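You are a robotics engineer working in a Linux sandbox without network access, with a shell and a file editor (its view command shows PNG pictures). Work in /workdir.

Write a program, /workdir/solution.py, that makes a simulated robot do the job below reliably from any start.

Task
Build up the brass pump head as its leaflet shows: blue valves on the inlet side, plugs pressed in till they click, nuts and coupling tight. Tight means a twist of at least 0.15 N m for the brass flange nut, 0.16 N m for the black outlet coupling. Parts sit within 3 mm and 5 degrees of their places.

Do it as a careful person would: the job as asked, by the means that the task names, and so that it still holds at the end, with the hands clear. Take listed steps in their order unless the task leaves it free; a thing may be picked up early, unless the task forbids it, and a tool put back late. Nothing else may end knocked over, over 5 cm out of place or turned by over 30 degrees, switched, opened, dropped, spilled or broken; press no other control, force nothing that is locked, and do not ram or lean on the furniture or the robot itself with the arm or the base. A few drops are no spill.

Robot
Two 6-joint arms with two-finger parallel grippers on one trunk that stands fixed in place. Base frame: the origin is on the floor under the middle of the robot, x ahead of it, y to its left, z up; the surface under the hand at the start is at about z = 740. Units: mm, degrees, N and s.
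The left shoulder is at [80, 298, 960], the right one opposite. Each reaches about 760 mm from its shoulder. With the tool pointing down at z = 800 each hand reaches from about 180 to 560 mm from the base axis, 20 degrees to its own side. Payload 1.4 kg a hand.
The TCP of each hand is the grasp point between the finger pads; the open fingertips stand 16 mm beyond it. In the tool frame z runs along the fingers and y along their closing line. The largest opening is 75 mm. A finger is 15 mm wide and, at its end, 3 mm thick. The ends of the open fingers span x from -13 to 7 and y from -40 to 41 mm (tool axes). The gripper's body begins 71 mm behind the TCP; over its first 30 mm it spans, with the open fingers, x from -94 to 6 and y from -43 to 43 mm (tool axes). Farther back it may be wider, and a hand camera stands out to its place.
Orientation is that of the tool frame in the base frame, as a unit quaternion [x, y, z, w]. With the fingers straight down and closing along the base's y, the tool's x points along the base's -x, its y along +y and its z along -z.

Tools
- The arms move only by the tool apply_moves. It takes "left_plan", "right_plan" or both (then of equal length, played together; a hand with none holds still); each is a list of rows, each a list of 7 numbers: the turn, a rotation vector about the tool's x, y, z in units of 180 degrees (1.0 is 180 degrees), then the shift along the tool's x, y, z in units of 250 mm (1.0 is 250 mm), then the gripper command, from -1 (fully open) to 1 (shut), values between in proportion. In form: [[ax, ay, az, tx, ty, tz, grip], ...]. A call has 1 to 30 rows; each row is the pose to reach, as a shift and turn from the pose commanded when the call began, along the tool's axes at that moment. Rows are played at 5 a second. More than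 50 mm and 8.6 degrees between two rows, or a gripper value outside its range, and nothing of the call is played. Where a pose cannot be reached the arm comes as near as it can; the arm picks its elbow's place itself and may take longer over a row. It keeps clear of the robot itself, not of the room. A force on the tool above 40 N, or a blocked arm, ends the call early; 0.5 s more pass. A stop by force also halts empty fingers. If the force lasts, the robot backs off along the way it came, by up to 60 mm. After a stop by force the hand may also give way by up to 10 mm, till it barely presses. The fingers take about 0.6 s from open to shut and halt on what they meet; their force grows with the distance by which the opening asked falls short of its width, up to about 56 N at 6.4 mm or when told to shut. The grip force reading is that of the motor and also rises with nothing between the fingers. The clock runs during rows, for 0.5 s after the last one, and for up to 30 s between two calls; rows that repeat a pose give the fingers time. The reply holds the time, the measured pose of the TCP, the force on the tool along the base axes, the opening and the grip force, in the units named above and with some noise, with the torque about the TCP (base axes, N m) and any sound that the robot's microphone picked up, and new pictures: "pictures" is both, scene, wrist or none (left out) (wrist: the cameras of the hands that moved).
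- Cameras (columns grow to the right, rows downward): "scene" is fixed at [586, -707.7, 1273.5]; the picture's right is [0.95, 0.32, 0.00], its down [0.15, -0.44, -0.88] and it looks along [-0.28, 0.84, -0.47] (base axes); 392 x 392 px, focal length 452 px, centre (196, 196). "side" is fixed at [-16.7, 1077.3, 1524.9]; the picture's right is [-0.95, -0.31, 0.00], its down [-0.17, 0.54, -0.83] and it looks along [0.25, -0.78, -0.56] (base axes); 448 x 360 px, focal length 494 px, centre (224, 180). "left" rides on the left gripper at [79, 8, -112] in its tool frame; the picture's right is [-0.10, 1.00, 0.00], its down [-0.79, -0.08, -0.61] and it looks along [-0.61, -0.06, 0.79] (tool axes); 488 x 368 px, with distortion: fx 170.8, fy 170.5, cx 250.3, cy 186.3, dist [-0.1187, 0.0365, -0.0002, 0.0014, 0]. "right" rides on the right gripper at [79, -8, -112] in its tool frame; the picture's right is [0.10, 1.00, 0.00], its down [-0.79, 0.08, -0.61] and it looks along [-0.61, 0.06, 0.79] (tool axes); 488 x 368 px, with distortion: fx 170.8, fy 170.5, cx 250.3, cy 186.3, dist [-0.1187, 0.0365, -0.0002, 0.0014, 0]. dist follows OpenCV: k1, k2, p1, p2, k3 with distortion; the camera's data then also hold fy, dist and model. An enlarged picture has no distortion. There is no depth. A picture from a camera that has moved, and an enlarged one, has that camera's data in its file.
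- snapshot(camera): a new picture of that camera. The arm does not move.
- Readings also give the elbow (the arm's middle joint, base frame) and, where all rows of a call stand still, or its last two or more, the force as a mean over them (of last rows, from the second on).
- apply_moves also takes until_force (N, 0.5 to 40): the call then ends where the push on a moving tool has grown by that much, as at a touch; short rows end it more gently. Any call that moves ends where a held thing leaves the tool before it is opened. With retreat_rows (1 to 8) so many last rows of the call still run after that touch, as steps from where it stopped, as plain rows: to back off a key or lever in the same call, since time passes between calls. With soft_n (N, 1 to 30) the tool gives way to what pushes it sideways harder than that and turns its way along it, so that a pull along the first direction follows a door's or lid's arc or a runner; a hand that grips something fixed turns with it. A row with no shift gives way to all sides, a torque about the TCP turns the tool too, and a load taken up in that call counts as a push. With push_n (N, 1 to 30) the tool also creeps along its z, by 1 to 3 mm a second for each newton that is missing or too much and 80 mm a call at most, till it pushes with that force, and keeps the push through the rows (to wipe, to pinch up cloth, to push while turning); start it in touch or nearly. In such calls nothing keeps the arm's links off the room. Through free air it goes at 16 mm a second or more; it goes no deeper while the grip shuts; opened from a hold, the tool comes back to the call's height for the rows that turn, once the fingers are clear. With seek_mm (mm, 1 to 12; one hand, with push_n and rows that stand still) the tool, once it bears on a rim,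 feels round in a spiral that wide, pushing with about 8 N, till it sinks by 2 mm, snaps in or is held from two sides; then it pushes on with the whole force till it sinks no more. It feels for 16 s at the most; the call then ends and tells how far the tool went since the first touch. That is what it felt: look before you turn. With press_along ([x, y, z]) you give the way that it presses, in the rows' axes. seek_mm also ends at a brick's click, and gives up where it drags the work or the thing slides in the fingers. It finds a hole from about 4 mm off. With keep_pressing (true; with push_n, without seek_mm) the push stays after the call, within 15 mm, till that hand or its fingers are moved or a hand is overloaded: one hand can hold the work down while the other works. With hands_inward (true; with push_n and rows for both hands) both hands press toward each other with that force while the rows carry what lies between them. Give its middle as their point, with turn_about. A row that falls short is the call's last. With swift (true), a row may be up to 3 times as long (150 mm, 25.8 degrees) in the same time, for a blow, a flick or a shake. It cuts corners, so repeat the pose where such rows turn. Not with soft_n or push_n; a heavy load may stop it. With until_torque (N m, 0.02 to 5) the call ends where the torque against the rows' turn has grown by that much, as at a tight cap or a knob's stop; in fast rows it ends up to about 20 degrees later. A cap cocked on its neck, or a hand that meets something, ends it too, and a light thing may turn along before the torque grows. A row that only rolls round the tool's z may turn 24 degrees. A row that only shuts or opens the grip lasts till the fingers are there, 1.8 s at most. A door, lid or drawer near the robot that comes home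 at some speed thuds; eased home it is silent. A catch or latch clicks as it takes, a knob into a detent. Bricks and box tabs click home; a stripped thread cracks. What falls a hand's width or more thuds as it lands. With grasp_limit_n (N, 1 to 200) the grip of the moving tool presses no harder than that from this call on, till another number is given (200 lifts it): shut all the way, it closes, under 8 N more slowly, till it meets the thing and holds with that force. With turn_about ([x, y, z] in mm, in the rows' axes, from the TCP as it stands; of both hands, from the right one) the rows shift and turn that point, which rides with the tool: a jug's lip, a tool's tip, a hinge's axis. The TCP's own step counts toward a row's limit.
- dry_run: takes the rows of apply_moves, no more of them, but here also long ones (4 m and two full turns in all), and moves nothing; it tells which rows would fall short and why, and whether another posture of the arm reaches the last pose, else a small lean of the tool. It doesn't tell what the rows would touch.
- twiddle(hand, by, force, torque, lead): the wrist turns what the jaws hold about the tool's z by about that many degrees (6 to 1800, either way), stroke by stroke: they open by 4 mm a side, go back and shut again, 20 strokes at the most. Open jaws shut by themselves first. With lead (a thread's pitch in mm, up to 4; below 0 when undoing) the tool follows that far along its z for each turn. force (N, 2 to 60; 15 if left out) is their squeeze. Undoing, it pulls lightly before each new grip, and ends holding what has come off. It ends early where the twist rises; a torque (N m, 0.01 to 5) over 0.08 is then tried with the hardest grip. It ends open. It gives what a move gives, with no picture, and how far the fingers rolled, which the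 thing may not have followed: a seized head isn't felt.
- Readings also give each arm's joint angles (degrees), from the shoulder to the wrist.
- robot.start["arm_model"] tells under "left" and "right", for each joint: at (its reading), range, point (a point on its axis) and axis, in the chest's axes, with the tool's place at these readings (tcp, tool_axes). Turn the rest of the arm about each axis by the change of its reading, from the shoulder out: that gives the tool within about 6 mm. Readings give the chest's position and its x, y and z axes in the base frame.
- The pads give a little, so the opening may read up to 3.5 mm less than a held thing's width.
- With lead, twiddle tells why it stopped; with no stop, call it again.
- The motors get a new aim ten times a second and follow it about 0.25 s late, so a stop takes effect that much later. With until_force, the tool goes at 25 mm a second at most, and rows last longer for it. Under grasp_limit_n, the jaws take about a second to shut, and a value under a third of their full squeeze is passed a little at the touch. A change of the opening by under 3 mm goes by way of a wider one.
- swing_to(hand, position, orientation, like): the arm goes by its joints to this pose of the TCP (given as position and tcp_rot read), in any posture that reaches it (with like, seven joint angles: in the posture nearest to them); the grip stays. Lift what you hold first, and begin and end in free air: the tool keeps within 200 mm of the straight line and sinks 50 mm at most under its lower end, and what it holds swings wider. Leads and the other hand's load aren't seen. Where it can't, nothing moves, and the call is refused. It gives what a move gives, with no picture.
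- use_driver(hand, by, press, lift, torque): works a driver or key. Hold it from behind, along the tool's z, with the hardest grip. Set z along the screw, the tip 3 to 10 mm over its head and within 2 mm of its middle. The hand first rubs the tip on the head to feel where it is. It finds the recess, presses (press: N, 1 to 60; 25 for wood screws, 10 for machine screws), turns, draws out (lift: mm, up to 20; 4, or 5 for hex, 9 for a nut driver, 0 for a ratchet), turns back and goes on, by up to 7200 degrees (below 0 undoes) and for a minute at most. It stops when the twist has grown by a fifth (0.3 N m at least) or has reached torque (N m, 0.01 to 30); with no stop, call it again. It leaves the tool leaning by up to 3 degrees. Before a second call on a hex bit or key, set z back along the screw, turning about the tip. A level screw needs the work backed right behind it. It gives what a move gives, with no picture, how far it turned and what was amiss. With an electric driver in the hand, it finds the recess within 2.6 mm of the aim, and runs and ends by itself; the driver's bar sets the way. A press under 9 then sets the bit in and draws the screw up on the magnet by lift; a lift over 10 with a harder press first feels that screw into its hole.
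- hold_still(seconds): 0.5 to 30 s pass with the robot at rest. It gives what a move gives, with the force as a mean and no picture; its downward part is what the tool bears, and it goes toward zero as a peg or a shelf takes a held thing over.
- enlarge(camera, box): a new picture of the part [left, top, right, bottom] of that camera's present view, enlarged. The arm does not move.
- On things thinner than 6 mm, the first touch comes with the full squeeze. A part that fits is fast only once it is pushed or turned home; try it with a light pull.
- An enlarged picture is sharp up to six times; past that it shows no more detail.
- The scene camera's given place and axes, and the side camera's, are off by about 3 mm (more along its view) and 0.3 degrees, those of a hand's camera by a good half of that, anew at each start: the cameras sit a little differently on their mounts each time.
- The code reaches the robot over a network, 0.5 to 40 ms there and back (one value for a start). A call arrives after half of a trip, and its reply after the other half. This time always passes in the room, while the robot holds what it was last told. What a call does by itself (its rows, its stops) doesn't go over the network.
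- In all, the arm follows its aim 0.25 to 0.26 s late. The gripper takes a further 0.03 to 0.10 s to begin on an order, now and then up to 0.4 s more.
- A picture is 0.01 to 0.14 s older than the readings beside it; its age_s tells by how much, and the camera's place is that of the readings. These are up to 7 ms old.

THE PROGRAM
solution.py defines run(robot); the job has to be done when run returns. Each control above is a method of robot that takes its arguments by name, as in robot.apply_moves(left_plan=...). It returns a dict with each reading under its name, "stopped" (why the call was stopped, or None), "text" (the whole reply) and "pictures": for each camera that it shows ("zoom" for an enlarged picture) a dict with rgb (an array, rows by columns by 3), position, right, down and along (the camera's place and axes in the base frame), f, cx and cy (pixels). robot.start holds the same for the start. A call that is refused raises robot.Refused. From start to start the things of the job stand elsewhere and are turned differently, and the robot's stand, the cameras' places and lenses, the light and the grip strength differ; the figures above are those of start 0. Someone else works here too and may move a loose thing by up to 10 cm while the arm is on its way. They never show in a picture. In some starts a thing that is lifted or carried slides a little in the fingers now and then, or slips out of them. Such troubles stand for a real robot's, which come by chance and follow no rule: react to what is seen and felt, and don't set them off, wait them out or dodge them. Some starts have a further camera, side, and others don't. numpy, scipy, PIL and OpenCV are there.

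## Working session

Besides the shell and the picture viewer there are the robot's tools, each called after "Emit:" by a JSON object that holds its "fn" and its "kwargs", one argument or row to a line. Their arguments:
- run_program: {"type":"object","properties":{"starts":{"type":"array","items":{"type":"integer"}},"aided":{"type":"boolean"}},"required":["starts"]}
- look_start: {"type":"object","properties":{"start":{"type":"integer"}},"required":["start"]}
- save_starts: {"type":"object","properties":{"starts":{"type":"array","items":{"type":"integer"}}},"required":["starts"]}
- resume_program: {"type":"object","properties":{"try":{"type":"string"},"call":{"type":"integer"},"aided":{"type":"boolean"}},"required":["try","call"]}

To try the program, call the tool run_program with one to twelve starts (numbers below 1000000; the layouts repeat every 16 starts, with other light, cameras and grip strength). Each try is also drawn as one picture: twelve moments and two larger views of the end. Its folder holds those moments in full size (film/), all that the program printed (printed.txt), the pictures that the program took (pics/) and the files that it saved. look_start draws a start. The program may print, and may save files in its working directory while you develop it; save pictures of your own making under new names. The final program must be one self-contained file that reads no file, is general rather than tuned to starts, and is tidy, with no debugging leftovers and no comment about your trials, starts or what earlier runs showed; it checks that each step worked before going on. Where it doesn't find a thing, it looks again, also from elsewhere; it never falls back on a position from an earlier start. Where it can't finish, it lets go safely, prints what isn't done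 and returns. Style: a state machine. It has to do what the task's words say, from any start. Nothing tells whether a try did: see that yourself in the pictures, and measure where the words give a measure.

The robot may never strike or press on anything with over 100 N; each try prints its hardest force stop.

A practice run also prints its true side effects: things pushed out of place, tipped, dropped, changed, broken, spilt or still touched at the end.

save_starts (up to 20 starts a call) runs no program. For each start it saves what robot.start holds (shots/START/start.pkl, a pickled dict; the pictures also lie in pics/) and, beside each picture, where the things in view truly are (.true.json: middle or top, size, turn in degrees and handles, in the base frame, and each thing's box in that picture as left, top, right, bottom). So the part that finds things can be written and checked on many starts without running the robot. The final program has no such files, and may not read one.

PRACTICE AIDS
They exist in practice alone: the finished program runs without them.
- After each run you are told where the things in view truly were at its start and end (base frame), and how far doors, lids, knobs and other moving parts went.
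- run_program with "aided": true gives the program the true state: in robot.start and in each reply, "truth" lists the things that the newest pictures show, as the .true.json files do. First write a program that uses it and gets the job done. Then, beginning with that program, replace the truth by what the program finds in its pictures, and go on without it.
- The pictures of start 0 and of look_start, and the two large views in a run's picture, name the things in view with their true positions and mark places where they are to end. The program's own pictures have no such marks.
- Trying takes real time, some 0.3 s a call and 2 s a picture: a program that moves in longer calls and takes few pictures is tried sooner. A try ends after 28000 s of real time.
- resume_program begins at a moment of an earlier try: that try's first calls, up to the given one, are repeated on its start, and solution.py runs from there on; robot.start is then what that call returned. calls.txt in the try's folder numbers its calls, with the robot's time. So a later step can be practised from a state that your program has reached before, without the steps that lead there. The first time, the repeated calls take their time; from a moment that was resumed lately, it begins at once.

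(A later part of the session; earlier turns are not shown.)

```bash
cd /workdir && cat src/z_main.py && cat exp/x15.py
```

```text
# ----------------------------------------------------------------------------------------------
# The job as a state machine: each state's method does its work and names the next state
# ----------------------------------------------------------------------------------------------

SURVEY_POINTS = np.array([(x, side * y, 0) for side in (-1, 1)
                          for x, y in ((-140, 90), (130, 90), (130, 265), (-140, 265))])    # round the head
PECKS = np.r_[np.zeros((2, 3)), 1.6 * ring(4), 2.8 * ring(6, 0.3)]    # where a part is tried round its hole
WRIST_FRICTION = 0.38    # N m that are added to a twist, to be sure of it
SNUG = 0.6               # mm over its cover at which a nut waits for the other one, lest the cover tilt
MOST_TRIES = 12          # for one part


class State(Enum):
    FIND_HEAD = auto()
    SURVEY = auto()
    SEARCH = auto()
    CHOOSE = auto()
    APPROACH = auto()
    DRAG = auto()
    GRASP = auto()
    SET_DOWN = auto()
    CARRY = auto()
    ALIGN = auto()
    INSERT = auto()
    RELEASE = auto()
    CHECK = auto()
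    PUSH = auto()
    ENGAGE = auto()
    SCREW = auto()
    REGRIP = auto()
    TIGHTEN = auto()
    RECOVER = auto()
    FINISH = auto()


@dataclass
class Step:
    """One place on the head, and how the work on it has gone so far."""
    kind: Kind
    place: tuple
    pose: Pose = None    # of the part, once it has been offered to its place
    left_at: Pose = None    # of the tool, when it let go
    felt_home: bool = False
    tight: int = 0    # how often it has borne its twist
    tries: int = 0
    mishaps: int = 0
    surveys: int = 0
    pushes: int = 0
    strokes: int = 0
    turns: float = 0.0


class Job:
    def __init__(self, robot):
        self.robot = robot
        self.arms = [Arm(robot, "left"), Arm(robot, "right")]
        self.steps = [Step(kind, place) for kind in KINDS for place in kind.places]
        self.done = []
        self.bench = self.plan = self.held = self.last_seen = None
        self.approaches = self.pecks = 0

    @property
    def step(self):
        return self.steps[0]

    @property
    def kind(self):
        return self.step.kind

    @property
    def seat(self):
        return self.bench.seat(self.kind, self.step.place)

    @property
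    def rim(self):
        return self.seat.shifted((self.kind.rim - self.kind.seat) * Z)

    @property
    def span(self):
        """From the middle of the part to the holes by which it goes on."""
        return STUD_Y * (self.kind is COVERS)

    @property
    def height(self):
        """Of the held part's base over the mat, at its higher end."""
        return (self.arm.tool @ self.held @ np.outer([-self.span, self.span], Y))[:, 2].max() - MAT_Z

    @property
    def proud(self):
        """How far the part on its place stands over its seat."""
        return self.step.pose.p[2] - self.seat.p[2]

    @property
    def home(self):
        """Whether the part on its place is right down; a screwed one has to be tight at the end of its thread."""
        kind, step = self.kind, self.step
        if not kind.twist:
            return self.proud < 1.8 or step.felt_home
        thread_left = min(self.proud, kind.entered - kind.seat - step.turns * kind.pitch)
        return step.tight and thread_left < 0.7 * min(step.tight, 3)

    @property
    def gripping(self):
        return self.arm.opening == 0 and self.kind.width - 4.5 < self.arm.width < self.kind.widest + 2

    def use(self, arm):
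        if arm is not self.arm:
            self.take_posture(self.arm.rest)
            arm.anchor()
        self.arm = arm

    def open_to(self, opening):
        if abs(self.arm.width - opening) > 3:
            self.arm.grip(opening)

    def take_posture(self, goal):
        """Travels with the part that is held, or clear of the one that was left on its place."""
        load = NO_LOAD if self.held is None else self.kind.load(self.held)
        left = [Part(step.kind, step.pose) for step in self.steps[:1] if step.pose is not None and self.held is None]
        travel(self.bench, self.arm, goal, load, left)

    def go_to(self, tool):
        self.take_posture(self.arm.calibration.joints(tool))

    def rise(self, height):
        self.arm.glide(self.arm.tool.shifted(height * Z))

    def shut(self, limit=200):
        self.arm.grip(0, limit)
        if not self.gripping:
            raise Mishap(f"the fingers didn't close on the {self.kind.name}")

    def let_go(self):
        self.arm.grip(min(self.arm.width + 11, OPEN))
        self.held = None
        self.rise(35)

    def best_lookout(self, point):
        return min(self.arms, key=lambda arm: lookout(self.bench, arm, point)[0])

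    def look_down(self, arm, point):
        self.use(arm)
        arm.opening = OPEN
        self.take_posture(lookout(self.bench, arm, point)[1])
        self.bench.sight(arm, arm.look(self.bench.head @ HEAD.corners))
        self.bench.scan(arm, point, 190)

    def seating_cost(self, arm, held):
        if abs(held.up[1]) > 0.37:
            return math.inf
        return best_seating(self.bench, arm, self.kind, held, self.step.place)[1]

    def set_down_cost(self, arm, held):
        return best_set_down(self.bench, arm, self.kind, held)[1]

    def plans(self, parts):
        """Ways to go on with one of these parts: to seat it, to set it down better, or to draw it out."""
        bench, spurned = self.bench, self.bench.failed_grips
        for part in (part for part in parts if part.upright):
            yield plan_pick(bench, self.arms, part, self.seating_cost, spurned)
        for part in parts:
            yield plan_pick(bench, self.arms, part, self.set_down_cost, spurned)
        for part in parts:
            yield (plan_drag if self.kind is COVERS else plan_rake)(bench, self.arms, part)

    def watch_part(self, also=np.zeros((0, 3))):
        """Looks how the part sits in the fingers; gives the rest of a picture that also shows these points."""
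        arm, shape = self.arm, self.kind.shape
        view = arm.look(np.r_[also, arm.tool @ self.held @ (shape.corners + 14 * unit(shape.corners - shape.middle))])
        prior = arm.mount.inv @ self.held
        fit = fit_edges(view, shape, prior, prior, spread_about(self.held, PAD, 0.6, [0.5, 0.7, 0.5]))
        note("  held", fit.support, twdeg(prior.twist_to(fit.pose)).round(1))
        best = fit.support + 0.06
        for held, doubt in slides(self.kind, self.held) if fit.support < 0.7 else ():
            slid = fit_shape(view, shape, arm.mount.inv @ held, doubt)
            score = slid.support - 0.01 * max(surprise(held, doubt, arm.mount @ slid.pose) - 4, 0)
            note("    slid", slid.support, twdeg(prior.twist_to(slid.pose)).round(1), score)
            if score > best:
                fit, best = slid, score
        if fit.support > 0.4:
            self.held = arm.mount @ fit.pose
        elif not self.gripping:
            raise Mishap(f"the {self.kind.name} has slipped")
        view.hide(arm.mount.inv @ self.held @ shape.corners, 1.5)
        return view

    def watch_work(self):
        """Looks at the held part and at the head behind it, and tells whether the head was made out."""
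        return self.bench.sight(self.arm, self.watch_part(ball(self.rim.p, 60)))

    def see_in_place(self):
        """Looks for the part on its place and notes how it stands; tells whether it is there."""
        kind, step = self.kind, self.step
        if unit(self.arm.tool @ self.arm.mount.p - self.seat.p)[2] > 0.965:    # heights don't show from straight above
            return False
        view = self.arm.look(np.r_[ball(self.seat @ kind.shape.middle, 55), self.seat @ (1.1 * kind.shape.corners)])
        if view is None:
            return False
        view.screens = [(kind.shape, self.seat)]
        if not self.bench.sight(self.arm, view):
            return False
        view.screens = [(self.bench.built, self.bench.head)]
        lowest = Pose(self.seat.p) @ spin(Z, self.seat.yaw if kind is COVERS else step.pose.yaw)
        guesses = [view.pose.inv @ lowest.shifted(rise * Z) for rise in np.arange(0, kind.rim - kind.seat + 1, 2)]
        doubt = spread([0.3, 0.3, 2], [0.3, 0.3, 15 if kind is NUTS else 0.3])
        fit = max((fit_edges(view, kind.shape, guess, guess, doubt) for guess in guesses), key=lambda fit: fit.support)
        note("  seated", fit.support, fit.count, (self.seat.inv @ view.pose @ fit.pose).p)
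        higher = (view.pose @ fit.pose).p[2] - step.pose.p[2]
        if fit.support > 0.45 and (abs(higher) > 3 or not kind.pitch):    # else counted turns are more exact
            step.pose = step.pose.shifted(higher * Z)
        return fit.support > 0.45

    def count_turn(self, start):
        """Notes how far the part has been screwed on since the hand had this heading, and gives that angle."""
        end = self.plan.heading(self.arm.tool)
        turns = (start - end) / (2 * math.pi)
        self.step.turns += turns
        self.step.pose = Pose(self.seat.p + max(self.proud - turns * self.kind.pitch, 0) * Z) @ spin(Z, end)
        return start - end

    def see_from(self, tool):
        self.go_to(tool)
        return self.see_in_place()

    def find_head(self):
        """Finds the pump head in any camera, if need be after turning the arms, and parks them."""
        for azimuth in (1, 0.3, -0.3, 1):
            cameras = sorted(self.robot.start["pictures"], key=lambda name: name in ("left", "right"))
            head = next(filter(None, (find_head(self.robot, camera) for camera in cameras)), None)
            for arm in self.arms:
                arm.follow([arm.rest * [1 if head else azimuth, 1, 1, 1, 1, 1]])
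                arm.anchor()
            if head:
                self.bench = Bench(head)
                return State.SURVEY
        print("The pump head wasn't found.")
        return State.FINISH

    def survey(self):
        """Looks over the whole mat, each time from other points."""
        points = self.bench.head @ (SURVEY_POINTS + 50 * bool(self.step.surveys) * ring(1, 2.4 * self.step.surveys))
        self.step.surveys += 1
        looks = [(self.best_lookout(point), point) for point in points]
        for arm, point in sorted(looks, key=lambda look: look[0] is not self.arm):
            self.look_down(arm, point)
        return State.CHOOSE

    def search(self):
        """Looks round where the part was last."""
        point = np.r_[self.last_seen[:2], MAT_Z]
        at_hand = math.isfinite(lookout(self.bench, self.arm, point)[0])
        self.look_down(self.arm if at_hand else self.best_lookout(point), point)
        return State.CHOOSE

    def choose(self):
        """Picks the part for the next place."""
        self.bench.build_up((step.kind, step.place) for step in self.done + self.steps[1:] if step.pose is not None)
        if self.steps and self.step.pose is not None:
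            return State.ENGAGE
        if not self.steps or self.step.tries >= MOST_TRIES:
            return State.FINISH
        self.step.tries += 1
        self.approaches = self.pecks = 0
        parts = sorted((part for part in self.bench.parts if part.kind is self.kind), key=lambda part: -part.score)
        needed = sum(step.kind is self.kind and step.pose is None for step in self.steps)
        parts = sorted(parts[:needed], key=lambda part: norm(part.middle - self.seat.p))
        self.plan = next(filter(None, self.plans(parts)), None)
        if self.plan:
            return State.APPROACH
        print(f"No {self.kind.name} can be taken." if parts else f"No loose {self.kind.name} was seen.")
        return State.SURVEY if self.step.surveys < 3 else State.FINISH

    def approach(self):
        """Goes over the part, looks at it again and plans anew."""
        plan, part, bench = self.plan, self.plan.part, self.bench
        self.last_seen = part.middle
        if self.kind is COVERS:
            self.look_down(plan.arm, part.middle)
        else:
            self.use(plan.arm)
            self.open_to(plan.opening)
            for out in (0, 25, 50, 75):
                hover = plan.hover.shifted(out * (X + 0.5 * Z))
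                eye = hover @ self.arm.mount.p
                if np.isinf(STAND.cast(eye, unit(part.pose @ part.kind.shape.corners - 10 * X - eye))[0]).all():
                    break
            self.go_to(hover)
            if plan.track is not None or math.pi - hover.tilt > FLATTEST - DEG:
                bench.gauge(self.arm, part)
            bench.scan(self.arm, part.middle, 100)
        bench.parts = [other for other in bench.parts if other is not part]
        alike = [kind for kind in KINDS if kind.stuffs == self.kind.stuffs]
        part = bench.inspect(self.arm, part.middle, part.heading, alike, expected=True)
        self.plan = next(filter(None, self.plans([part] if part and part.kind is self.kind else [])), None)
        if not self.plan:
            raise Mishap(f"the {self.kind.name} doesn't lie as it did")
        self.approaches += 1
        changed = self.plan.arm is not self.arm or norm(plan.tool.twist_to(self.plan.tool)[3:]) > 35 * DEG
        if changed and self.approaches < 3:
            return State.APPROACH
        return State.GRASP if self.plan.track is None else State.DRAG

    def drag(self):
        """Draws a part along with the tips of the shut fingers, to where it can be taken."""
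        self.use(self.plan.arm)
        arm, plan = self.arm, self.plan
        self.open_to(0)
        self.go_to(plan.hover)
        arm.glide(plan.tool.shifted(6 * Z), 0.15, rest=1)
        trim(arm, Pose(HEEL), Pose(plan.tool @ HEEL), 0, 1.5)
        sink(arm, HEEL, 14)
        note("  hooked", arm.tool @ HEEL - plan.tool @ HEEL)
        peek(self.robot, plan.tool @ HEEL, 60)
        self.bench.parts.remove(plan.part)
        track = np.linspace(plan.track[:-1], plan.track[1:], 2, endpoint=False, axis=1).reshape(-1, 3)
        arm.play(bearing_along(arm, arm.tool.shifted(track - 2 * Z), HEEL, 2 + 1.2 * self.kind.weight))
        note("  dragged", arm.tool @ HEEL - plan.tool @ HEEL, plan.track[-1], np.degrees(arm.lead), arm.force)
        peek(self.robot, self.last_seen + plan.track[-1] / 2, 160)
        arm.glide(arm.tool.shifted(HOVER * way_off(arm.tool)))
        self.last_seen = plan.part.middle + 0.7 * plan.track[-1]
        return State.SEARCH

    def grasp(self):
        """Takes the part and lifts it."""
        self.use(self.plan.arm)
        arm, plan = self.arm, self.plan
        self.open_to(plan.opening)
        self.bench.failed_grips.append(plan.tool)
        off = arm.tool.twist_to(plan.hover)
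        if norm(off[:3]) > 5 or norm(off[3:]) > 5 * DEG:
            self.go_to(plan.hover)
        arm.glide(plan.tool, 0.15, rest=1)
        note("  down", arm.tool.p - plan.tool.p)
        self.bench.parts.remove(plan.part)
        self.shut()
        note("  width", arm.width)
        self.bench.failed_grips.pop()
        held = arm.tool.inv @ plan.part.pose
        self.held = held.shifted(-Y * (held @ self.kind.shape.middle)[1])
        arm.weight = self.kind.weight
        arm.glide(plan.hover)
        self.watch_part()
        return State.CARRY if plan.part.upright else State.SET_DOWN

    def set_down(self):
        """Puts the part on a free spot of the mat, to take it anew."""
        arm = self.arm
        tool, cost = best_set_down(self.bench, arm, self.kind, self.held)
        if not math.isfinite(cost):
            raise Mishap(f"there is no room to put the {self.kind.name} down")
        note("  spot", tool.p, cost, "lean", 180 - tool.tilt / DEG, "tilt", (tool @ self.held).tilt / DEG)
        self.go_to(tool.shifted(HOVER * Z))
        arm.glide(tool.shifted(4 * Z), 0.15)
        sink(arm, PAD.p, arm.tool.p[2] - tool.p[2] + 4)
        note("  set", arm.tool.p - tool.p)
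        self.last_seen = arm.tool @ self.held @ self.kind.shape.middle
        self.let_go()
        return State.SEARCH

    def carry(self):
        """Brings the part over its place."""
        if not math.isfinite(self.seating_cost(self.arm, self.held)):
            return State.SET_DOWN
        tool = best_seating(self.bench, self.arm, self.kind, self.held, self.step.place)[0]
        self.go_to(tool.shifted((self.kind.rim - self.kind.seat + 30) * Z))
        self.watch_work()
        self.arm.heard = ""
        return State.ALIGN

    def align(self):
        """Lowers the part, upright, to just over the rim, and looks closely."""
        yaw = (self.arm.tool @ self.held).yaw
        self.step.pose = Pose(self.rim.p) @ spin(Z, yaw - wrap(yaw - self.seat.yaw, math.pi) * bool(self.span))
        self.arm.glide(self.step.pose.shifted((6 + self.span / 30) * Z) @ self.held.inv, 0.15, rest=1)
        if not self.watch_work():
            raise Mishap(f"the head doesn't show behind the {self.kind.name}")
        return State.INSERT

    def insert(self):
        """Lets the part sink in lightly; if it doesn't go in, it is lifted for another try.

        A close fit is found by swaying. A plug is aimed at the top of its valve, and pressed till it clicks.
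        """
        arm, kind = self.arm, self.kind
        goal = self.rim.shifted(PECKS[self.pecks] + 6 * (kind is PLUGS) * Z)
        if trim(arm, self.held, goal, self.span, 0.8):
            sink(arm, self.held.p, MAT_Z + self.height - goal.p[2] + 11)
            outward = unit((goal.p - arm.chain.foot) * (X + Y))
            for way in [outward, np.cross(Z, outward)] * (kind in (PLUGS, COUPLINGS)):
                if self.height > kind.rim - 3.3:
                    sway(arm, self.held.p, way)
        note("  peck", self.pecks, (arm.tool @ self.held).p - self.rim.p, np.degrees((arm.tool @ self.held).up[:2]),
             self.span * wrap((arm.tool @ self.held).yaw - self.rim.yaw, math.pi), self.height - kind.rim)
        centred = norm(((arm.tool @ self.held).p - self.rim.p)[:2]) < 6
        if centred and kind.entered + 3 < self.height < kind.rim - 3.3:
            arm.glide(arm.tool.shifted((kind.entered - 1.5 - self.height) * Z), 0.1, rest=1)
            note("  in", self.height - kind.entered)
        if centred and self.height < min(kind.entered + 4, kind.rim - 3.3):
            self.step.pose = self.step.pose.shifted((kind.entered - kind.rim) * Z)
            if kind is not PLUGS or press(arm, self.held.p, 19):
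                return State.RELEASE
        self.pecks += 1
        if self.pecks == len(PECKS):
            raise Mishap(f"the {kind.name} doesn't go in")
        self.rise(kind.rim + 16 - self.height)
        return State.ALIGN

    def release(self):
        """Lets go of the part in its place; a cover is nudged till it has sunk."""
        arm = self.arm
        if self.kind is COVERS:
            arm.grip(self.kind.width + 6)
            self.held, self.step.left_at = None, arm.tool
            sway = np.outer([13, -13, 13, 0], arm.tool.R[:, 1] * (X + Y))
            arm.follow(arm.calibration.joints(arm.tool.shifted(sway)), 0.15)
        self.let_go()
        return State.CHECK

    def check(self):
        """Looks whether the part is where it belongs."""
        kind, step = self.kind, self.step
        if not (self.see_in_place() or any(map(self.see_from, vantages(self.bench, self.arm, kind, step.place)))):
            step.pose, self.last_seen = None, self.seat.p
            raise Mishap(f"the {kind.name} isn't in its place")
        if not self.home:
            return State.ENGAGE if kind.twist else State.PUSH
        self.done.append(self.steps.pop(0))
        return State.CHOOSE

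    def push(self):
        """Presses on a part that stands proud, with the shut fingers."""
        arm = self.arm
        self.step.pushes += 1
        if self.step.pushes > 6:
            return State.FINISH
        if self.step.left_at is not None and self.step.pushes % 3:
            self.open_to(self.kind.width + 13)
            self.go_to(self.step.left_at.shifted(30 * Z))
            arm.glide(self.step.left_at, 0.15, rest=1)
            return State.RELEASE
        arm.grip(0)
        arm.heard = ""
        arm.glide(arm.tool.shifted(self.step.pose.p + (self.kind.shape.height + 5) * Z - arm.tool @ (TIP * Z)), 0.15)
        sink(arm, TIP * Z, 8 + self.proud)
        press(arm, TIP * Z, 22 if self.kind is PLUGS else 7)
        self.step.felt_home = (arm.tool @ (TIP * Z))[2] < self.seat.p[2] + self.kind.shape.height + 1.5
        note("  felt", (arm.tool @ (TIP * Z))[2] - self.seat.p[2] - self.kind.shape.height, 180 - arm.tool.tilt / DEG)
        self.rise(35)
        arm.grip(OPEN / 2)
        return State.CHECK

    def engage(self):
        """Puts the open fingers round the part that is to be screwed on."""
        self.plan = plan_strokes(self.bench, self.arms, self.kind, self.step.place)
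        if not self.plan:
            raise Mishap(f"there is no room to turn the {self.kind.name}")
        note("  strokes", self.plan.arm.side, np.degrees([self.plan.lean, self.plan.first, self.plan.last]), self.plan.cost)
        self.use(self.plan.arm)
        self.open_to(self.kind.widest + 16)
        heading = self.plan.start(self.step.pose)
        self.go_to(self.plan.tool(self.step.pose, heading).shifted(30 * Z))
        self.see_in_place()
        self.arm.glide(self.plan.tool(self.step.pose, heading), 0.15, rest=1)
        return State.SCREW

    def screw(self):
        """Makes one stroke, with a grip that slips before the thread is harmed."""
        arm, step, strokes = self.arm, self.step, self.plan
        step.strokes += 1
        if step.strokes > 100 or step.turns > 16 or step.tight > 5:
            return State.FINISH
        off = arm.tool.p - strokes.tool(step.pose, strokes.heading(arm.tool)).p
        if norm(off[:2]) > 10:
            raise Mishap(f"the fingers aren't round the {self.kind.name}")
        if off[2] > 2.5:
            sink(arm, PAD.p, off[2])
        self.shut(30)
        start = strokes.heading(arm.tool)
        note("  start", (arm.tool.p - strokes.tool(step.pose, start).p).round(1), arm.width)
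        waits = any(other.kind is NUTS and other.place[0] == step.place[0] and other.pose is None
                    for other in self.steps)
        to_go = 2 * math.pi * (self.proud - SNUG * waits) / self.kind.pitch
        resisted = to_go < 10 * DEG or stroke(arm, step.pose.p, min(start - strokes.last, to_go), self.kind.pitch)
        arrived = self.count_turn(start) > to_go - 10 * DEG
        note("  stroke", step.strokes, resisted, step.turns * 360, (arm.tool.p - strokes.tool(step.pose, step.pose.yaw).p).round(1), arm.width, arm.torque)
        if waits and arrived:
            self.let_go()
            self.steps.insert(1, self.steps.pop(0))
            return State.CHOOSE
        return State.TIGHTEN if resisted or arrived else State.REGRIP

    def regrip(self):
        """Opens and swings back for the next stroke, with a look at the part's height now and then."""
        arm, step, strokes = self.arm, self.step, self.plan
        arm.grip(self.kind.widest + 16)
        headings = np.linspace(strokes.heading(arm.tool), strokes.start(step.pose), 20)
        arm.follow(arm.calibration.joints(strokes.tool(step.pose, headings)), 0.95)
        if step.strokes % 5 == 0:
            self.see_in_place()
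        return State.SCREW

    def tighten(self):
        """Draws the part tight; if it turns freely after all, the strokes go on."""
        arm = self.arm
        self.shut()
        start = self.plan.heading(arm.tool)
        tight = wrench(arm, self.step.pose.p, start - self.plan.last, self.kind.twist + WRIST_FRICTION)
        arm.play([arm.q + BALANCE])
        self.count_turn(start)
        note("  tight", tight, self.step.turns * 360, self.proud)
        if not tight:
            return State.REGRIP
        self.step.tight += 1
        self.let_go()
        return State.CHECK

    def recover(self):
        """Gets the hand clear after a mishap, and finds out how things stand."""
        if not self.steps or self.bench is None or self.step.mishaps >= 2 * MOST_TRIES:
            return State.FINISH
        self.step.mishaps += 1
        holding = self.arm.opening == 0 and self.arm.width > 3
        if self.held is not None and holding:
            self.step.pose = None
            self.rise(30)
            return State.SET_DOWN
        if self.held is not None:
            self.held, self.last_seen = None, self.arm.tool.p
        if holding:
            self.let_go()
        else:
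            self.rise(30)
        if self.step.pose is not None:
            self.arm.grip(OPEN / 2)
            return State.CHECK
        return State.SURVEY if self.last_seen is None else State.SEARCH

    def finish(self):
        """Lets go of whatever is held where it rests, parks the arm and reports."""
        for kind in KINDS:
            missing = sum(step.kind is kind for step in self.steps)
            if missing:
                print(f"Not done: {missing} x {kind.name}")
        if not self.steps:
            print("The pump head is built up.")
        if self.held is not None:
            sink(self.arm, PAD.p, self.height)
        if self.bench is not None:
            self.let_go()
            self.take_posture(self.arm.rest)
        return None


def run(robot):
    job, state = Job(robot), State.FIND_HEAD
    while state is not None:
        try:
            state = getattr(job, state.name.lower())()
        except (Mishap, robot.Refused, ValueError) as trouble:
            print(f"{state.name}: {trouble}")
            state = None if state is State.FINISH else State.RECOVER
CAP=260
_init=Job.__init__
def _i(j,r):
    _init(j,r); j.steps=[s for s in j.steps if s.kind is COVERS]
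Job.__init__=_i
_plans=Job.plans
def _p(j,parts):
    yield from _plans(j,sorted(parts,key=lambda p:p.middle[0])[:1])
Job.plans=_p
def _c(j): print('got it'); return None
Job.carry=_c
_glide=Arm.glide
def _g(a,tool,speed=.3,rest=0):
    j=STATE['job']; on=STATE['state'] in('grasp','drag') and rest
    if on:
        note('HOVERPIC',j.plan.part.pose.p,rotvec(j.plan.part.pose.R))
        a.look(j.bench.head@HEAD.corners); v=j.bench.close_view(a,j.plan.part.middle,115); LOG[-1]['hov']=(j.plan.part.pose.p,j.plan.part.pose.R,cv2.imencode('.png',v.hidden)[1],j.plan.tool.p,j.plan.tool.R)
    _glide(a,tool,speed,rest)
    if on:
        note('DOWN',a.tool.p-tool.p,a.force)
        for c in ('scene','side'): peek(j.robot,a.tool.p,70,c)
        a.look(ball(a.tool@PAD.p,50))
Arm.glide=_g
```

```bash
cd /workdir && cat src/g_bench.py src/e_room.py src/i_skills.py && cat tools/build.py
```

```text
# ----------------------------------------------------------------------------------------------
# The bench: the head as built so far, the loose parts, and a map of where the mat is clear
# ----------------------------------------------------------------------------------------------

CELL = 2.0
LIKELY = 0.56    # the score from which a part is believed in


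def level_grid(xs, ys, z):
    return np.stack(np.meshgrid(xs, ys, z), -1)[:, :, 0]


GRID = level_grid(np.arange(-400, 400, CELL), np.arange(-500, 500, CELL), 0.0)


def morph(mask, operation, radius):
    disc = cv2.getStructuringElement(cv2.MORPH_ELLIPSE, (2 * round(radius / CELL) + 1,) * 2)
    return cv2.morphologyEx(mask.astype(np.uint8), operation, disc) > 0


def signed_distance(mask):
    outside, inside = (cv2.distanceTransform(m.astype(np.uint8), cv2.DIST_L2, 5) for m in (~mask, mask))
    return CELL * np.clip(outside - inside, -500, 500)


def find_head(robot, camera):
    """The head's pose from the brass that a camera sees; None if it doesn't show there."""
    lens = robot.snapshot(camera=camera)["pictures"][camera]
    tint = mat_hue(hues(lens["rgb"]))
    view = View(robot.enlarge(camera=camera, box=[0, 0, *lens["rgb"].shape[1::-1]])["pictures"]["zoom"], tint)
    cells = level_grid(np.arange(200, 800, 4.0), np.arange(-500, 500, 4.0), MAT_Z + 40)
    row, column, shown = view.index(view.pixels(view.pose.inv @ cells))
    brass = cv2.GaussianBlur(view.stuff[row, column, BRASS] * shown, (0, 0), 12, borderType=cv2.BORDER_CONSTANT)
    for _ in range(3):
        peak = cells.reshape(-1, 3)[brass.argmax()]
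        brass[norm(cells - peak, axis=2) < 120] = 0
        frame = picture_box(lens, camera_pose(lens).inv @ ball(peak, 190))
        if frame is None:
            continue
        view = View(robot.enlarge(camera=camera, box=frame)["pictures"]["zoom"], tint)
        guesses = (Pose(peak - 40 * Z) @ spin(Z, yaw * DEG) for yaw in range(0, 360, 40))
        fit = max((fit_shape(view, HEAD, *view.expect(guess, spread([20, 20, 0.1], [0.05, 0.05, 15])))
                   for guess in guesses), key=lambda f: f.support)
        if fit.support > 0.62:
            head = view.pose @ fit.pose
            return Pose([*head.p[:2], MAT_Z]) @ spin(Z, head.yaw)
    return None


class Bench:
    def __init__(self, head):
        self.head, self.built, self.parts, self.failed_grips = head, HEAD, [], []
        self.clear = (head @ GRID)[..., 0] < STAND_FRONT + 20
        self.bare = np.zeros_like(self.clear)
        self.to_low = self.to_tall = signed_distance(self.bare)

    def seat(self, kind, place):
        return self.head @ Pose([*place, kind.seat])

    def build_up(self, fitted):
        added = [solid.moved(np.r_[place, kind.seat]) for kind, place in fitted for solid in kind.shape.solids]
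        self.built = Shape(HEAD.solids + added)

    def things(self, but=None):
        return [(STAND, Pose()), (self.built, self.head)] + [(p.kind.shape, p.pose) for p in self.parts if p is not but]

    def sight(self, arm, view):
        """Calibrates the arm on the head as its picture shows it; tells whether that worked."""
        if view is None:
            return False
        fit = fit_shape(view, self.built, *view.expect(self.head, spread(0.05, 0.02)))
        if fit.support < 0.52 or fit.count < 150:
            return False
        arm.learn(view, fit, self.head)
        return True

    def gauge(self, arm, part):
        """Calibrates the arm on a loose part, which rests on the mat even if it has been moved."""
        arm.settle()
        view, doubt = self.close_view(arm, part.middle, 45), part.doubt(8, 15)
        fit = view and fit_shape(view, part.kind.shape, *view.expect(part.pose, doubt))
        note("  gauge", fit and fit.support, fit and (view.pose @ fit.pose).p - part.pose.p)
        if fit and fit.support > 0.6:
            arm.learn(view, fit, part.pose, doubt)
            note("  gauged", (view.pose @ fit.pose).p - part.pose.p)

    def close_view(self, arm, point, radius):
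        """An enlarged picture round a point, without what the robot's own stand hides."""
        view = arm.look(ball(point, radius), 60)
        if view is not None:
            ahead = [(x, point[1] + y, 857) for x in (STAND_FRONT - 60, STAND_FRONT) for y in range(-200, 201, 20)]
            ahead = view.pose.inv @ np.array(ahead)
            ahead = ahead[unit(ahead)[:, 2] > 0.2]
            if len(ahead) > 2:
                view.hide(ahead, 0.0)
        return view

    def inspect(self, arm, point, heading, kinds, expected=False):
        """Looks closely at a point and notes the part that lies there, if any."""
        view = self.close_view(arm, point, 115 if COVERS in kinds else 42)
        part = view and identify(view, point, heading, kinds)
        if not part or part.score < LIKELY - 0.1 * (expected and norm(part.middle - point) < 8):
            return None
        self.parts = [other for other in self.parts if norm(other.middle - part.middle) > 16] + [part]
        return part

    def _covered(self, view, things):
        """The cells that these things hide in a picture."""
        mask, eye = np.zeros(GRID.shape[:2], np.uint8), self.head.inv @ view.pose.p
        for shape, pose in things:
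            for solid in shape.solids:
                corners = self.head.inv @ pose @ solid.corners
                if corners[:, 2].max() < eye[2] - 10:
                    cells = (eye + (corners - eye) * eye[2] / (eye[2] - corners[:, 2:]) - GRID[0, 0]) / CELL
                    cv2.fillConvexPoly(mask, cv2.convexHull(np.rint(cells[:, :2]).astype(np.int32)), 1)
        return morph(mask, cv2.MORPH_DILATE, 4)

    def _gone(self, view, part):
        pose = view.pose.inv @ part.pose
        points, stuff = probes(part.kind.shape, pose, 200)
        row, column, shown = view.index(view.pixels(pose @ points[(stuff != MAT) & (stuff != ANY)]))
        return (view.stuff[row, column, MAT] * shown).sum() > 0.6 * len(shown)

    def scan(self, arm, centre, radius):
        """Brings the parts and the map up to date round a point."""
        view = self.close_view(arm, centre, radius)
        if view is None:
            return
        self.parts = [p for p in self.parts if norm(p.middle - centre) > radius or not self._gone(view, p)]
        cells = self.head @ GRID
        row, column, shown = view.index(view.pixels(view.pose.inv @ cells))
        stuff = view.stuff[row, column]
        mat = shown & (stuff[..., MAT] > 0.5)
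        odd = shown & ~mat & ~self._covered(view, self.things())
        odd &= ~morph(morph(odd, cv2.MORPH_ERODE, 35), cv2.MORPH_DILATE, 39) & (stuff[..., WOOD] < 0.5)
        count, labels = cv2.connectedComponents(morph(odd, cv2.MORPH_OPEN, 4).astype(np.uint8))
        for blob in (labels == k for k in range(1, count)):
            middle, size, angle = cv2.minAreaRect(cells[blob][:, :2].astype(np.float32))
            point = view.on_level(view.pixels(view.pose.inv @ np.r_[middle, MAT_Z]), MAT_Z + 11)
            look = stuff[blob].mean(0)
            kinds = [k for k in KINDS if (k is COVERS) == (max(size) > 110) and look[list(k.stuffs)].sum() > 0.15]
            if kinds and blob.sum() > 24 and norm(point - centre) < radius:
                self.inspect(arm, point, (angle + 90 * (size[0] > size[1])) * DEG, kinds)
        self.clear &= ~morph(shown & (stuff[..., WOOD] > 0.5), cv2.MORPH_OPEN, 2)
        self.clear |= mat | self._covered(view, self.things()[1:])
        self.bare |= mat
        self._chart()

    def _chart(self):
        """Whatever isn't clear is taken for low clutter, or for a tall, sloping thing where it is wide."""
        tall = morph(morph(~self.clear, cv2.MORPH_OPEN, 35), cv2.MORPH_DILATE, 16) & ~self.clear
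        self.to_tall = signed_distance(morph(tall, cv2.MORPH_CLOSE, 25))
        self.to_low = signed_distance(morph(~self.clear, cv2.MORPH_OPEN, 2))

    def clutter(self, points):
        """How far the low and the tall clutter are from points, seen from above."""
        at = np.rint((self.head.inv @ points - GRID[0, 0])[..., 1::-1] / CELL).astype(int)
        at = tuple(np.moveaxis(np.clip(at, 0, np.array(GRID.shape[:2]) - 1), -1, 0))
        return self.to_low[at], self.to_tall[at]

    def gaps(self, centres, radii, but=None):
        """How far each ball of a stack of clouds is from known things, from clutter and from the mat."""
        known = np.min([shape.gaps(pose.inv @ centres, radii) for shape, pose in self.things(but)], 0)
        height = centres[..., 2] - MAT_Z
        low, tall = self.clutter(centres)
        clutter = np.minimum(np.maximum(low, height - 14), np.maximum(0.85 * tall + 0.53 * height, height - 170))
        return known, np.minimum(clutter - radii, FAR), height - radii

    def room(self, points, but=None):
        """How far points are from anything on the mat, seen from above."""
        low, tall = self.clutter(points)
        level = (points * (X + Y) + (MAT_Z + 8) * Z).reshape(-1, 1, 3)
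        known = np.min([shape.gaps(pose.inv @ level, np.array([FAR])) for shape, pose in self.things(but)[1:]], 0) + FAR
        return np.minimum(np.minimum(low, tall - 30), known.reshape(low.shape))

    def free_spots(self, radius):
        """Points of the mat with nothing within this radius."""
        bare = morph(morph(self.bare, cv2.MORPH_CLOSE, 4), cv2.MORPH_ERODE, radius)
        spots = self.head @ GRID[::12, ::12][bare[::12, ::12]]
        return spots[(self.room(spots) > radius) & (spots[:, 0] > STAND_FRONT + 80)]
# ----------------------------------------------------------------------------------------------
# The robot's own body: its stand as a shape, and an arm as a cloud of balls (x, y, z, radius)
# ----------------------------------------------------------------------------------------------

STAND_FRONT = 163.0
STAND = Shape([box(BLACK, -65, STAND_FRONT, -436, 436, 804, 857), Round(BLACK, 857, 1500, 45)]
              + [Round(BLACK, 857, 1020, 65, at=(60, y)) for y in (-300, 300)])


def ball_row(a, b, count, radius):
    return np.c_[np.linspace(a, b, count), np.full(count, radius)]


FINGER_BALLS = np.concatenate([
    ball_row((7 - r, r, z), (back + r, r, z), count, r)
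    for z, back, r, count in ((14.5, -8, 1.5, 4), (10.5, -12, 1.8, 5), (6, -17, 2.3, 5), (1, -22, 2.7, 5),
                              (-5, -28, 3.2, 6), (-12, -35, 4, 6), (-21, -45, 5.2, 6), (-32, -58, 7, 6),
                              (-45, -74, 9.5, 6), (-62, -96, 11, 6))])
HAND_BALLS = np.concatenate(
    [ball_row((-8, y, -85), (-80, y, -85), 4, 15) for y in (-29, 0, 29)]
    + [ball_row((-44, 0, -115), (-44, 0, -180), 3, 34), ball_row((0, 0, -122), (66, 0, -126), 5, 10),
       ball_row((88, -6, -126), (88, 6, -126), 2, 15)])
NO_LOAD = np.zeros((0, 4))


def hand_balls(width):
    return np.concatenate([(FINGER_BALLS + [0, width / 2, 0, 0]) * [1, side, 1, 1] for side in (-1, 1)] + [HAND_BALLS])


def arm_balls(arm, q, width, load=NO_LOAD):
    """Centres for each of a stack of postures, and radii; load has more balls in the tool's frame."""
    hand = np.r_[hand_balls(width), load]
    _, axes, points = arm.chain.frames(q)
    links = np.concatenate([np.linspace(points[:, ELBOW], points[:, PITCH], 6, axis=1),
                            (points[:, SIDE] - 52 * axes[:, SIDE])[:, None]], 1)
    return np.concatenate([arm.calibration.pose(q) @ hand[:, :3], links], 1), np.r_[hand[:, 3], [42] * 7]


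def allowed(arm, q, width):
    """Which postures the robot lets its hand take so near the stand; it goes by its readings."""
    hand = hand_balls(width)
    return STAND.gaps(arm.chain.pose(q) @ hand[:, :3], hand[:, 3] * np.where(hand[:, 3] < 12, 1.55, 1)).min(1) > 3.5
# ----------------------------------------------------------------------------------------------
# Fine work with soft, sticky joints
# ----------------------------------------------------------------------------------------------


def landing_error(arm, held, goal, span):
    """By how much a held part would miss its goal if the shoulder alone lowered it.

    Gives the miss in x, in y and by its heading at the distance span, and how it changes with each joint.
    """
    part = arm.tool @ held
    jacobian = arm.chain.jacobian(arm.q, held.p)
    sinking = np.eye(3) - np.outer(jacobian[:3, SHOULDER], Z) / jacobian[2, SHOULDER]
    return (np.r_[(sinking @ (part.p - goal.p))[:2], span * wrap(part.yaw - goal.yaw, math.pi)],
            np.r_[(sinking @ jacobian[:3])[:2], span * jacobian[5:]])


def trim(arm, held, goal, span, tolerance):
    """Steers a held part over its goal with the wrist; tells whether it got near.

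    A joint that has come to rest jumps when it is nudged, so each one backs off and comes up anew.
    """
    joints = np.array([PITCH, SIDE, ROLL] if span else [PITCH, SIDE])
    lead = np.where(abs(arm.lead) > 0.45 * arm.friction, arm.lead, 0.8 * arm.friction)
    for turns_left in range(5, -1, -1):
        miss, change = landing_error(arm, held, goal, span)
        note("  trim", miss, np.degrees(arm.lead))
        if norm(miss) < tolerance or not turns_left or abs(lead[joints]).max() > 3 * DEG:
            break
        step = np.zeros(6)
        step[joints] = -np.linalg.lstsq(change[:, joints], miss, rcond=None)[0]
        moved = abs(step) * norm(change, axis=0) > 0.5 * tolerance
        aim = np.where(moved, arm.balanced(arm.q + step) + lead, arm.eased)
        back = moved * (2 * lead + np.sign(lead) * (abs(step) + 1.0 * DEG))
        arm.play(aim - np.outer([1, 1, 0.3, 0.15, 0, 0], back))
        lead = np.where(moved, arm.lead, lead)
    return norm(miss) < 3


def sink(arm, point, depth):
    """Lowers a point of the tool by the shoulder alone, while friction holds the other joints."""
    start = arm.eased
    start[SHOULDER] = (arm.balanced(arm.q) + arm.friction)[SHOULDER]
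    end = start.copy()
    end[SHOULDER] -= depth / arm.chain.jacobian(arm.q, point)[2, SHOULDER]
    arm.play(start + np.outer([0, 0.3, 0.6, 0.85, 1, 1], end - start))


def press(arm, point, most):
    """Presses down ever harder with a point of the tool, up to a force; tells whether something clicked."""
    for force in range(4, most + 1, 3):
        if not arm.clicked:
            with suppress(Mishap):    # far out, the robot takes this for a blocked arm
                arm.play(np.linspace(arm.aim, arm.bearing_down(arm.q, point, force), 4)[1:])
            note("  press", force, (arm.tool @ point)[2] - MAT_Z, arm.heard)
    arm.play(np.linspace(arm.aim, arm.eased, 4)[1:])
    return arm.clicked


def bearing_along(arm, tools, point, force):
    """The aims that take the tool through a stack of poses while a point of it presses down."""
    path = arm.calibration.joints(tools)
    ways = np.clip(np.gradient(path, axis=0) / (0.15 * DEG), -1, 1) * (np.arange(6) != SHOULDER)
    return arm.bearing_down(path, point, force) + arm.chain.friction(path) * ways


def sway(arm, point, way):
    """Bears down lightly with a point of the tool, and urges it to and fro."""
    shifts = np.outer(np.r_[np.linspace(0, 12, 7), np.linspace(8, -10, 7), 0], way)
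    arm.play(bearing_along(arm, arm.tool.shifted(shifts), point, 2))


def turned_about(tool, pivot, angle):
    """The tool turned clockwise about the upright through pivot."""
    return Pose(pivot) @ spin(Z, -angle) @ Pose(-pivot) @ tool


def stroke(arm, pivot, angle, pitch):
    """Screws on what the fingers hold by an angle, bearing down lightly; tells whether it resisted."""
    angles = np.linspace(0, angle, max(math.ceil(angle / (7.5 * DEG)), 1) + 1)
    tools = turned_about(arm.tool, pivot, angles).shifted(np.outer(-angles * pitch / (2 * math.pi), Z))
    aims = bearing_along(arm, tools, arm.tool.inv @ pivot, 1.5)
    return any(arm.play(part, until_torque=0.3) or arm.torque[2] > 0.27
               for part in np.array_split(aims, math.ceil(len(aims) / 14)))


def wrench(arm, pivot, angle, torque):
    """Turns what the fingers hold in small steps, by an angle at most; tells whether it came to bear this torque."""
    lead = 3 * DEG
    for _ in range(80):
        before = arm.tool
        arm.play([arm.calibration.joints(turned_about(before, pivot, lead)) + BALANCE] * 2)
        note("  TW", angle / DEG, lead / DEG, arm.width, arm.torque[2], arm.tool.p[2] - pivot[2])
        angle += (arm.tool @ before.inv).yaw
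        lead = min(lead + 0.5 * DEG, 5 * DEG)
        if arm.torque[2] >= torque or angle < 0:
            break
    return arm.torque[2] >= torque
"""python3 tools/build.py [final] [exp/foo.py] [RUN:CALL to resume from a snapshot]  -> solution.py   (final strips note()/peek() statements)"""
import sys,glob,pickle,zlib,base64,ast
args=sys.argv[1:]; final='final' in args
files=sorted(glob.glob('/workdir/src/[a-z]_*.py'))+[a for a in args if a.endswith('.py')]
text='\n\n\n'.join(open(f).read().strip('\n') for f in files)+'\n'
if final:
    drop=set()
    for n in ast.walk(ast.parse(text)):
        if isinstance(n,ast.Expr) and isinstance(n.value,ast.Call) and getattr(n.value.func,'id','') in('note','peek'): drop|=set(range(n.lineno,n.end_lineno+1))
    text=''.join(l for k,l in enumerate(text.splitlines(True),1) if k not in drop)
else:
    res='None'
    for a in args:
        if ':' in a:
            r,c=a.split(':'); st,S=pickle.load(open(glob.glob(f'/workdir/runs/{r}*')[0]+'/snaps.pkl','rb'))
            res='pickle.loads(zlib.decompress(base64.b64decode(%r)))'%base64.b64encode(zlib.compress(pickle.dumps(dict(S[int(c)],start=st))))
    text+='\n\n'+open('/workdir/tools/hook.py').read()+'RESUME='+res+'\n'
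open('/workdir/solution.py','w').write(text); compile(text,'solution.py','exec'); print('built',args,text.count('\n'))
```

```bash
cd /workdir && cat src/f_parts.py && cat /tmp/g2.py /tmp/g3.py /tmp/g4.py
```

```text
# ----------------------------------------------------------------------------------------------
# The parts, the leaflet's steps, and telling one part from another
# ----------------------------------------------------------------------------------------------


@dataclass(eq=False)
class Kind:
    name: str
    shape: Shape
    stuffs: tuple    # what it mostly looks like
    width: float     # between the pads
    tip: float       # the fingertips stay this far above its base
    sides: int       # from how many directions it can be gripped
    rim: float       # height of its base over the mat where it meets the head,
    entered: float   # where it is safely in,
    seat: float      # and where it is home
    places: list
    weight: float = 0.0
    twist: float = 0.0    # N m at which it is tight, if it is screwed on
    pitch: float = 0.0

    @property
    def widest(self):
        return np.ptp(self.shape.corners[:, 0])

    @property
    def toppling(self):
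        """The tilt from which the part falls over rather than back on its base."""
        corners = self.shape.corners
        return math.atan2(corners[corners[:, 2] < 1, 0].max(), 0.6 * self.shape.height)

    def load(self, held):
        """Balls round the part where the hand holds it."""
        radius = math.hypot(self.widest, self.shape.height) / 2
        reach = Y * max(self.shape.corners[:, 1].max() - radius, 0)
        return ball_row(held @ (self.shape.middle - reach), held @ (self.shape.middle + reach),
                        1 + round(2 * reach[1] / radius), radius)


ROUND = 24
BLUE_VALVES = Kind("blue valve", BLUE_VALVE, (BLUE,), 14, 17, ROUND, 56, 43, 34, PORTS[:3])
RED_VALVES = Kind("red valve", RED_VALVE, (RED,), 14, 17, ROUND, 56, 43, 34, PORTS[3:])
PLUGS = Kind("plug", PLUG, (STEEL,), 28, 11.5, ROUND, 56, 52, 48, PORTS, 0.6)
COVERS = Kind("cover", COVER, (STEEL, PLATE), 30, 0, 2, 88.5, 74, 68, [(-ROW_X, 0), (ROW_X, 0)], 3.3)
NUTS = Kind("nut", NUT, (BRASS,), 19, 4.5, 6, 88.5, 83.5, 76, STUDS, 0.2, 0.15, 1.25)
JETTERS = Kind("jetter", JETTER, (BRASS,), 16, 16, ROUND, 75.3, 66, 58, [OUTLET])
COUPLINGS = Kind("coupling", COUPLING, (STEEL,), 36, 12, ROUND, 75.3, 67.5, 61.5, [OUTLET], 0.5, 0.16, 1.5)
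KINDS = [BLUE_VALVES, RED_VALVES, PLUGS, COVERS, NUTS, JETTERS, COUPLINGS]    # in the leaflet's order


@dataclass(eq=False)
class Part:
    kind: Kind
    pose: Pose
    score: float = 1.0

    @property
    def middle(self):
        return self.pose @ self.kind.shape.middle

    @property
    def upright(self):
        return self.pose.up[2] > 0.95

    @property
    def lying(self):
        return abs(self.pose.up[2]) < 0.5 and self.kind is not COVERS

    @property
    def heading(self):
        axis = self.pose.up if self.lying else self.pose.R[:, 0]
        return math.atan2(axis[1], axis[0])

    def doubt(self, shift, angle):
        """Covariance of a part at rest whose place is unsure by shift and whose heading by angle."""
        pivot = Pose(self.middle) @ spin(Z, self.heading)
        if self.kind is COVERS:
            return spread_about(self.pose, pivot, [shift, shift, 1.5], [0.7, 0.7 + self.pose.tilt / (4 * DEG), angle])
        if self.lying:
            return spread_about(self.pose, pivot, [shift, shift, 1], [10, 4, angle])
        return spread([shift, shift, 0.3], [0.1, 0.1, angle if self.kind is NUTS else 1])


def resting_parts(kind, point, heading):
    """The ways in which a part may rest at a point, each with a handicap for being less usual."""
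    if kind is COVERS:
        for height, axis, tilt in ((16, X, 0), (4, X, 0), (12, Y, -30), (12, Y, 30), (13, X, -5), (13, X, 5)):
            place = Pose([*point[:2], MAT_Z + height]) @ spin(Z, heading) @ spin(axis, tilt * DEG)
            yield Part(kind, place @ Pose(-kind.shape.middle)), 0.005 * (tilt != 0)
        return
    for yaw, tilt, handicap in [(0, 0, 0), (0, 180, 0.05)] + [(yaw, 90, 0.04) for yaw in range(0, 360, 60)]:
        pose = Pose(point) @ spin(Z, yaw * DEG) @ spin(Y, tilt * DEG) @ Pose(-kind.shape.middle)
        yield Part(kind, pose.shifted(Z * (MAT_Z - (pose @ kind.shape.corners)[:, 2].min()))), handicap


def match(view, part, shift, angle):
    """The part moved onto its picture and scored by colours and edges, and how unlikely that move is."""
    shape, prior, covariance = part.kind.shape, view.pose.inv @ part.pose, part.doubt(shift, angle)
    fit = fit_edges(view, shape, fit_colours(view, shape, prior, covariance, 5, 80)[0], prior, covariance)
    colours = colour_scores(view, fit.pose, np.zeros((1, 6)), *probes(shape, fit.pose))[0]
    score = (colours + fit.support) / 2 * (fit.count >= 40)
    return Part(part.kind, view.pose @ fit.pose, score), surprise(prior, covariance, fit.pose)


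def identify(view, point, heading, kinds):
    """The part that best explains what a picture shows at a point."""
    rated = []
    for kind in kinds:
        for guess, handicap in resting_parts(kind, point, heading):
            part, unlikely = match(view, guess, 6, 5 if kind is COVERS else 25)
            rated.append((part.score - handicap - 0.008 * unlikely * (kind is COVERS), part))
    return max(rated, key=lambda pair: pair[0])[1]
from dev import *
ims=[]
for s,k in [x.split(':') for x in sys.argv[2:]]:
    r=f'{sys.argv[1]}_start{s}'; st,LOG,FITS,F=getrun(r)
    l=[l for l in LOG if 'hov' in l][int(k)]; n=l['n']; v=getview(r,n)
    P=Pose(*l['hov'][:2])
    im=draw(v,[(COVER,v.pose.inv@P,(255,255,0))],((v.rgb/255)**.6*255).astype(np.uint8)); row=[im]
    m=n+1
    while LOG[m-1]['name']!='enlarge': m+=1
    while LOG[m-1]['name']=='enlarge': row.append((((np.array(Image.open(F[m]).convert('RGB'))/255.)**.55)*255).astype(np.uint8)); m+=1
    if len(row)==3: row.insert(2,row[1]*0)
    for im in row: ims.append(label(cv2.resize(im,(360,290),interpolation=cv2.INTER_AREA),f'{s}:{n}'))
tile(ims,'view/g2.png',4)
from dev import *
import re,collections
D=collections.defaultdict(list)
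for d in sorted(glob.glob('runs/02[2-9]*/notes.txt')):
    L=open(d).read().split('\n'); kind=None
    for i,l in enumerate(L):
        m=re.search(r'CHOOSE (\D+) \(',l)
        if m: kind=m[1]
        m=re.search(r'  down \[(.*?)\]',l)
        if m: D[kind,any('MISHAP' in x for x in L[i+1:i+3])].append(list(map(float,m[1].split())))
for k,v in D.items():
    v=np.array(v); print(k,len(v),'z',np.sort(v[:,2])[[0,len(v)//2]],np.sort(v[:,2])[-4:],'xy',np.sort(norm(v[:,:2],axis=1))[-3:])
ims=[]
for s in (191,173,125,185):
    r=f'036_start{s}'; st,LOG,FITS,F=getrun(r); l=[l for l in LOG if 'hov' in l][0]; j=getjob(r,l['n']); b=j.bench
    part=min((p for p in b.parts if p.kind is COVERS),key=lambda p:p.middle[0])
    tools,own=grips(part); print('==',s,part.middle,part.pose.tilt/DEG)
    for a in j.arms:
        c=own+rate(b,a,tools,43,(0,15,HOVER),part,way_off(tools))
        for k in np.argsort(c)[:7]:
            if np.isfinite(c[k]):
                hb=hand_balls(43); pts=tools[k]@hb[:,:3]; low=b.clutter(pts)[0]; sel=pts[:,2]-hb[:,3]<MAT_Z+13
                print(a.side,round(c[k],1),round(own[k],1),(part.pose.inv@(tools[k]@PAD.p)).round(),tools[k].R[:,2],'gap',(low-hb[:,3])[sel].min() if sel.any() else None)
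    im=mapim(j); c=np.rint((b.head.inv@part.middle-GRID[0,0])[:2]/CELL).astype(int); y=len(im)-c[1]
    ims.append(cv2.resize(im[y-60:y+60,c[0]-60:c[0]+60],None,fx=3,fy=3,interpolation=0))
tile(ims,'view/g3.png',4)
from dev import *
import re
for d in sorted(glob.glob(f'runs/{sys.argv[1]}_*')):
    r=d[5:]; st,LOG,FITS,F=getrun(r); L=open(d+'/notes.txt').read().split('\n')
    def tr(n,step,near):
        while 0<n<=len(LOG):
            T=[t for t in LOG[n-1]['rep'].get('truth') or [] if 'cover' in t.get('name',str(t))]
            T=[t for t in T if t['middle'][0]<262]
            if T: t=min(T,key=lambda t:t['middle'][0]); return np.r_[t['middle'],[v for k,v in t.items() if 'turn' in k][0]].round()
            n+=step
    for i,l in enumerate(L):
        if l.endswith('] DRAG'):
            n=int(l[1:].split()[0]); e=next((int(x[1:].split()[0]) for x in L[i:] if x.endswith(('SEARCH','RECOVER'))),len(LOG))
            pl=[x for x in L[:i] if 'dragplan' in x][-1].split('dragplan')[1]; idn=[x for x in L[:i] if 'identify cover' in x][-1].split('cover')[1]
            trims=[x for x in L[i:] if 'trim' in x and int(x[1:].split()[0])<=e]
            pl=re.sub(r'(\d)\.\d*',r'\1',pl)
            print(r[9:],n,'id',idn.replace('heading','h').replace('tilt','t'),'|',pl,'| trims',len(trims),'|',tr(n+2,-1,0),'->',tr(e+2,1,0))
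```

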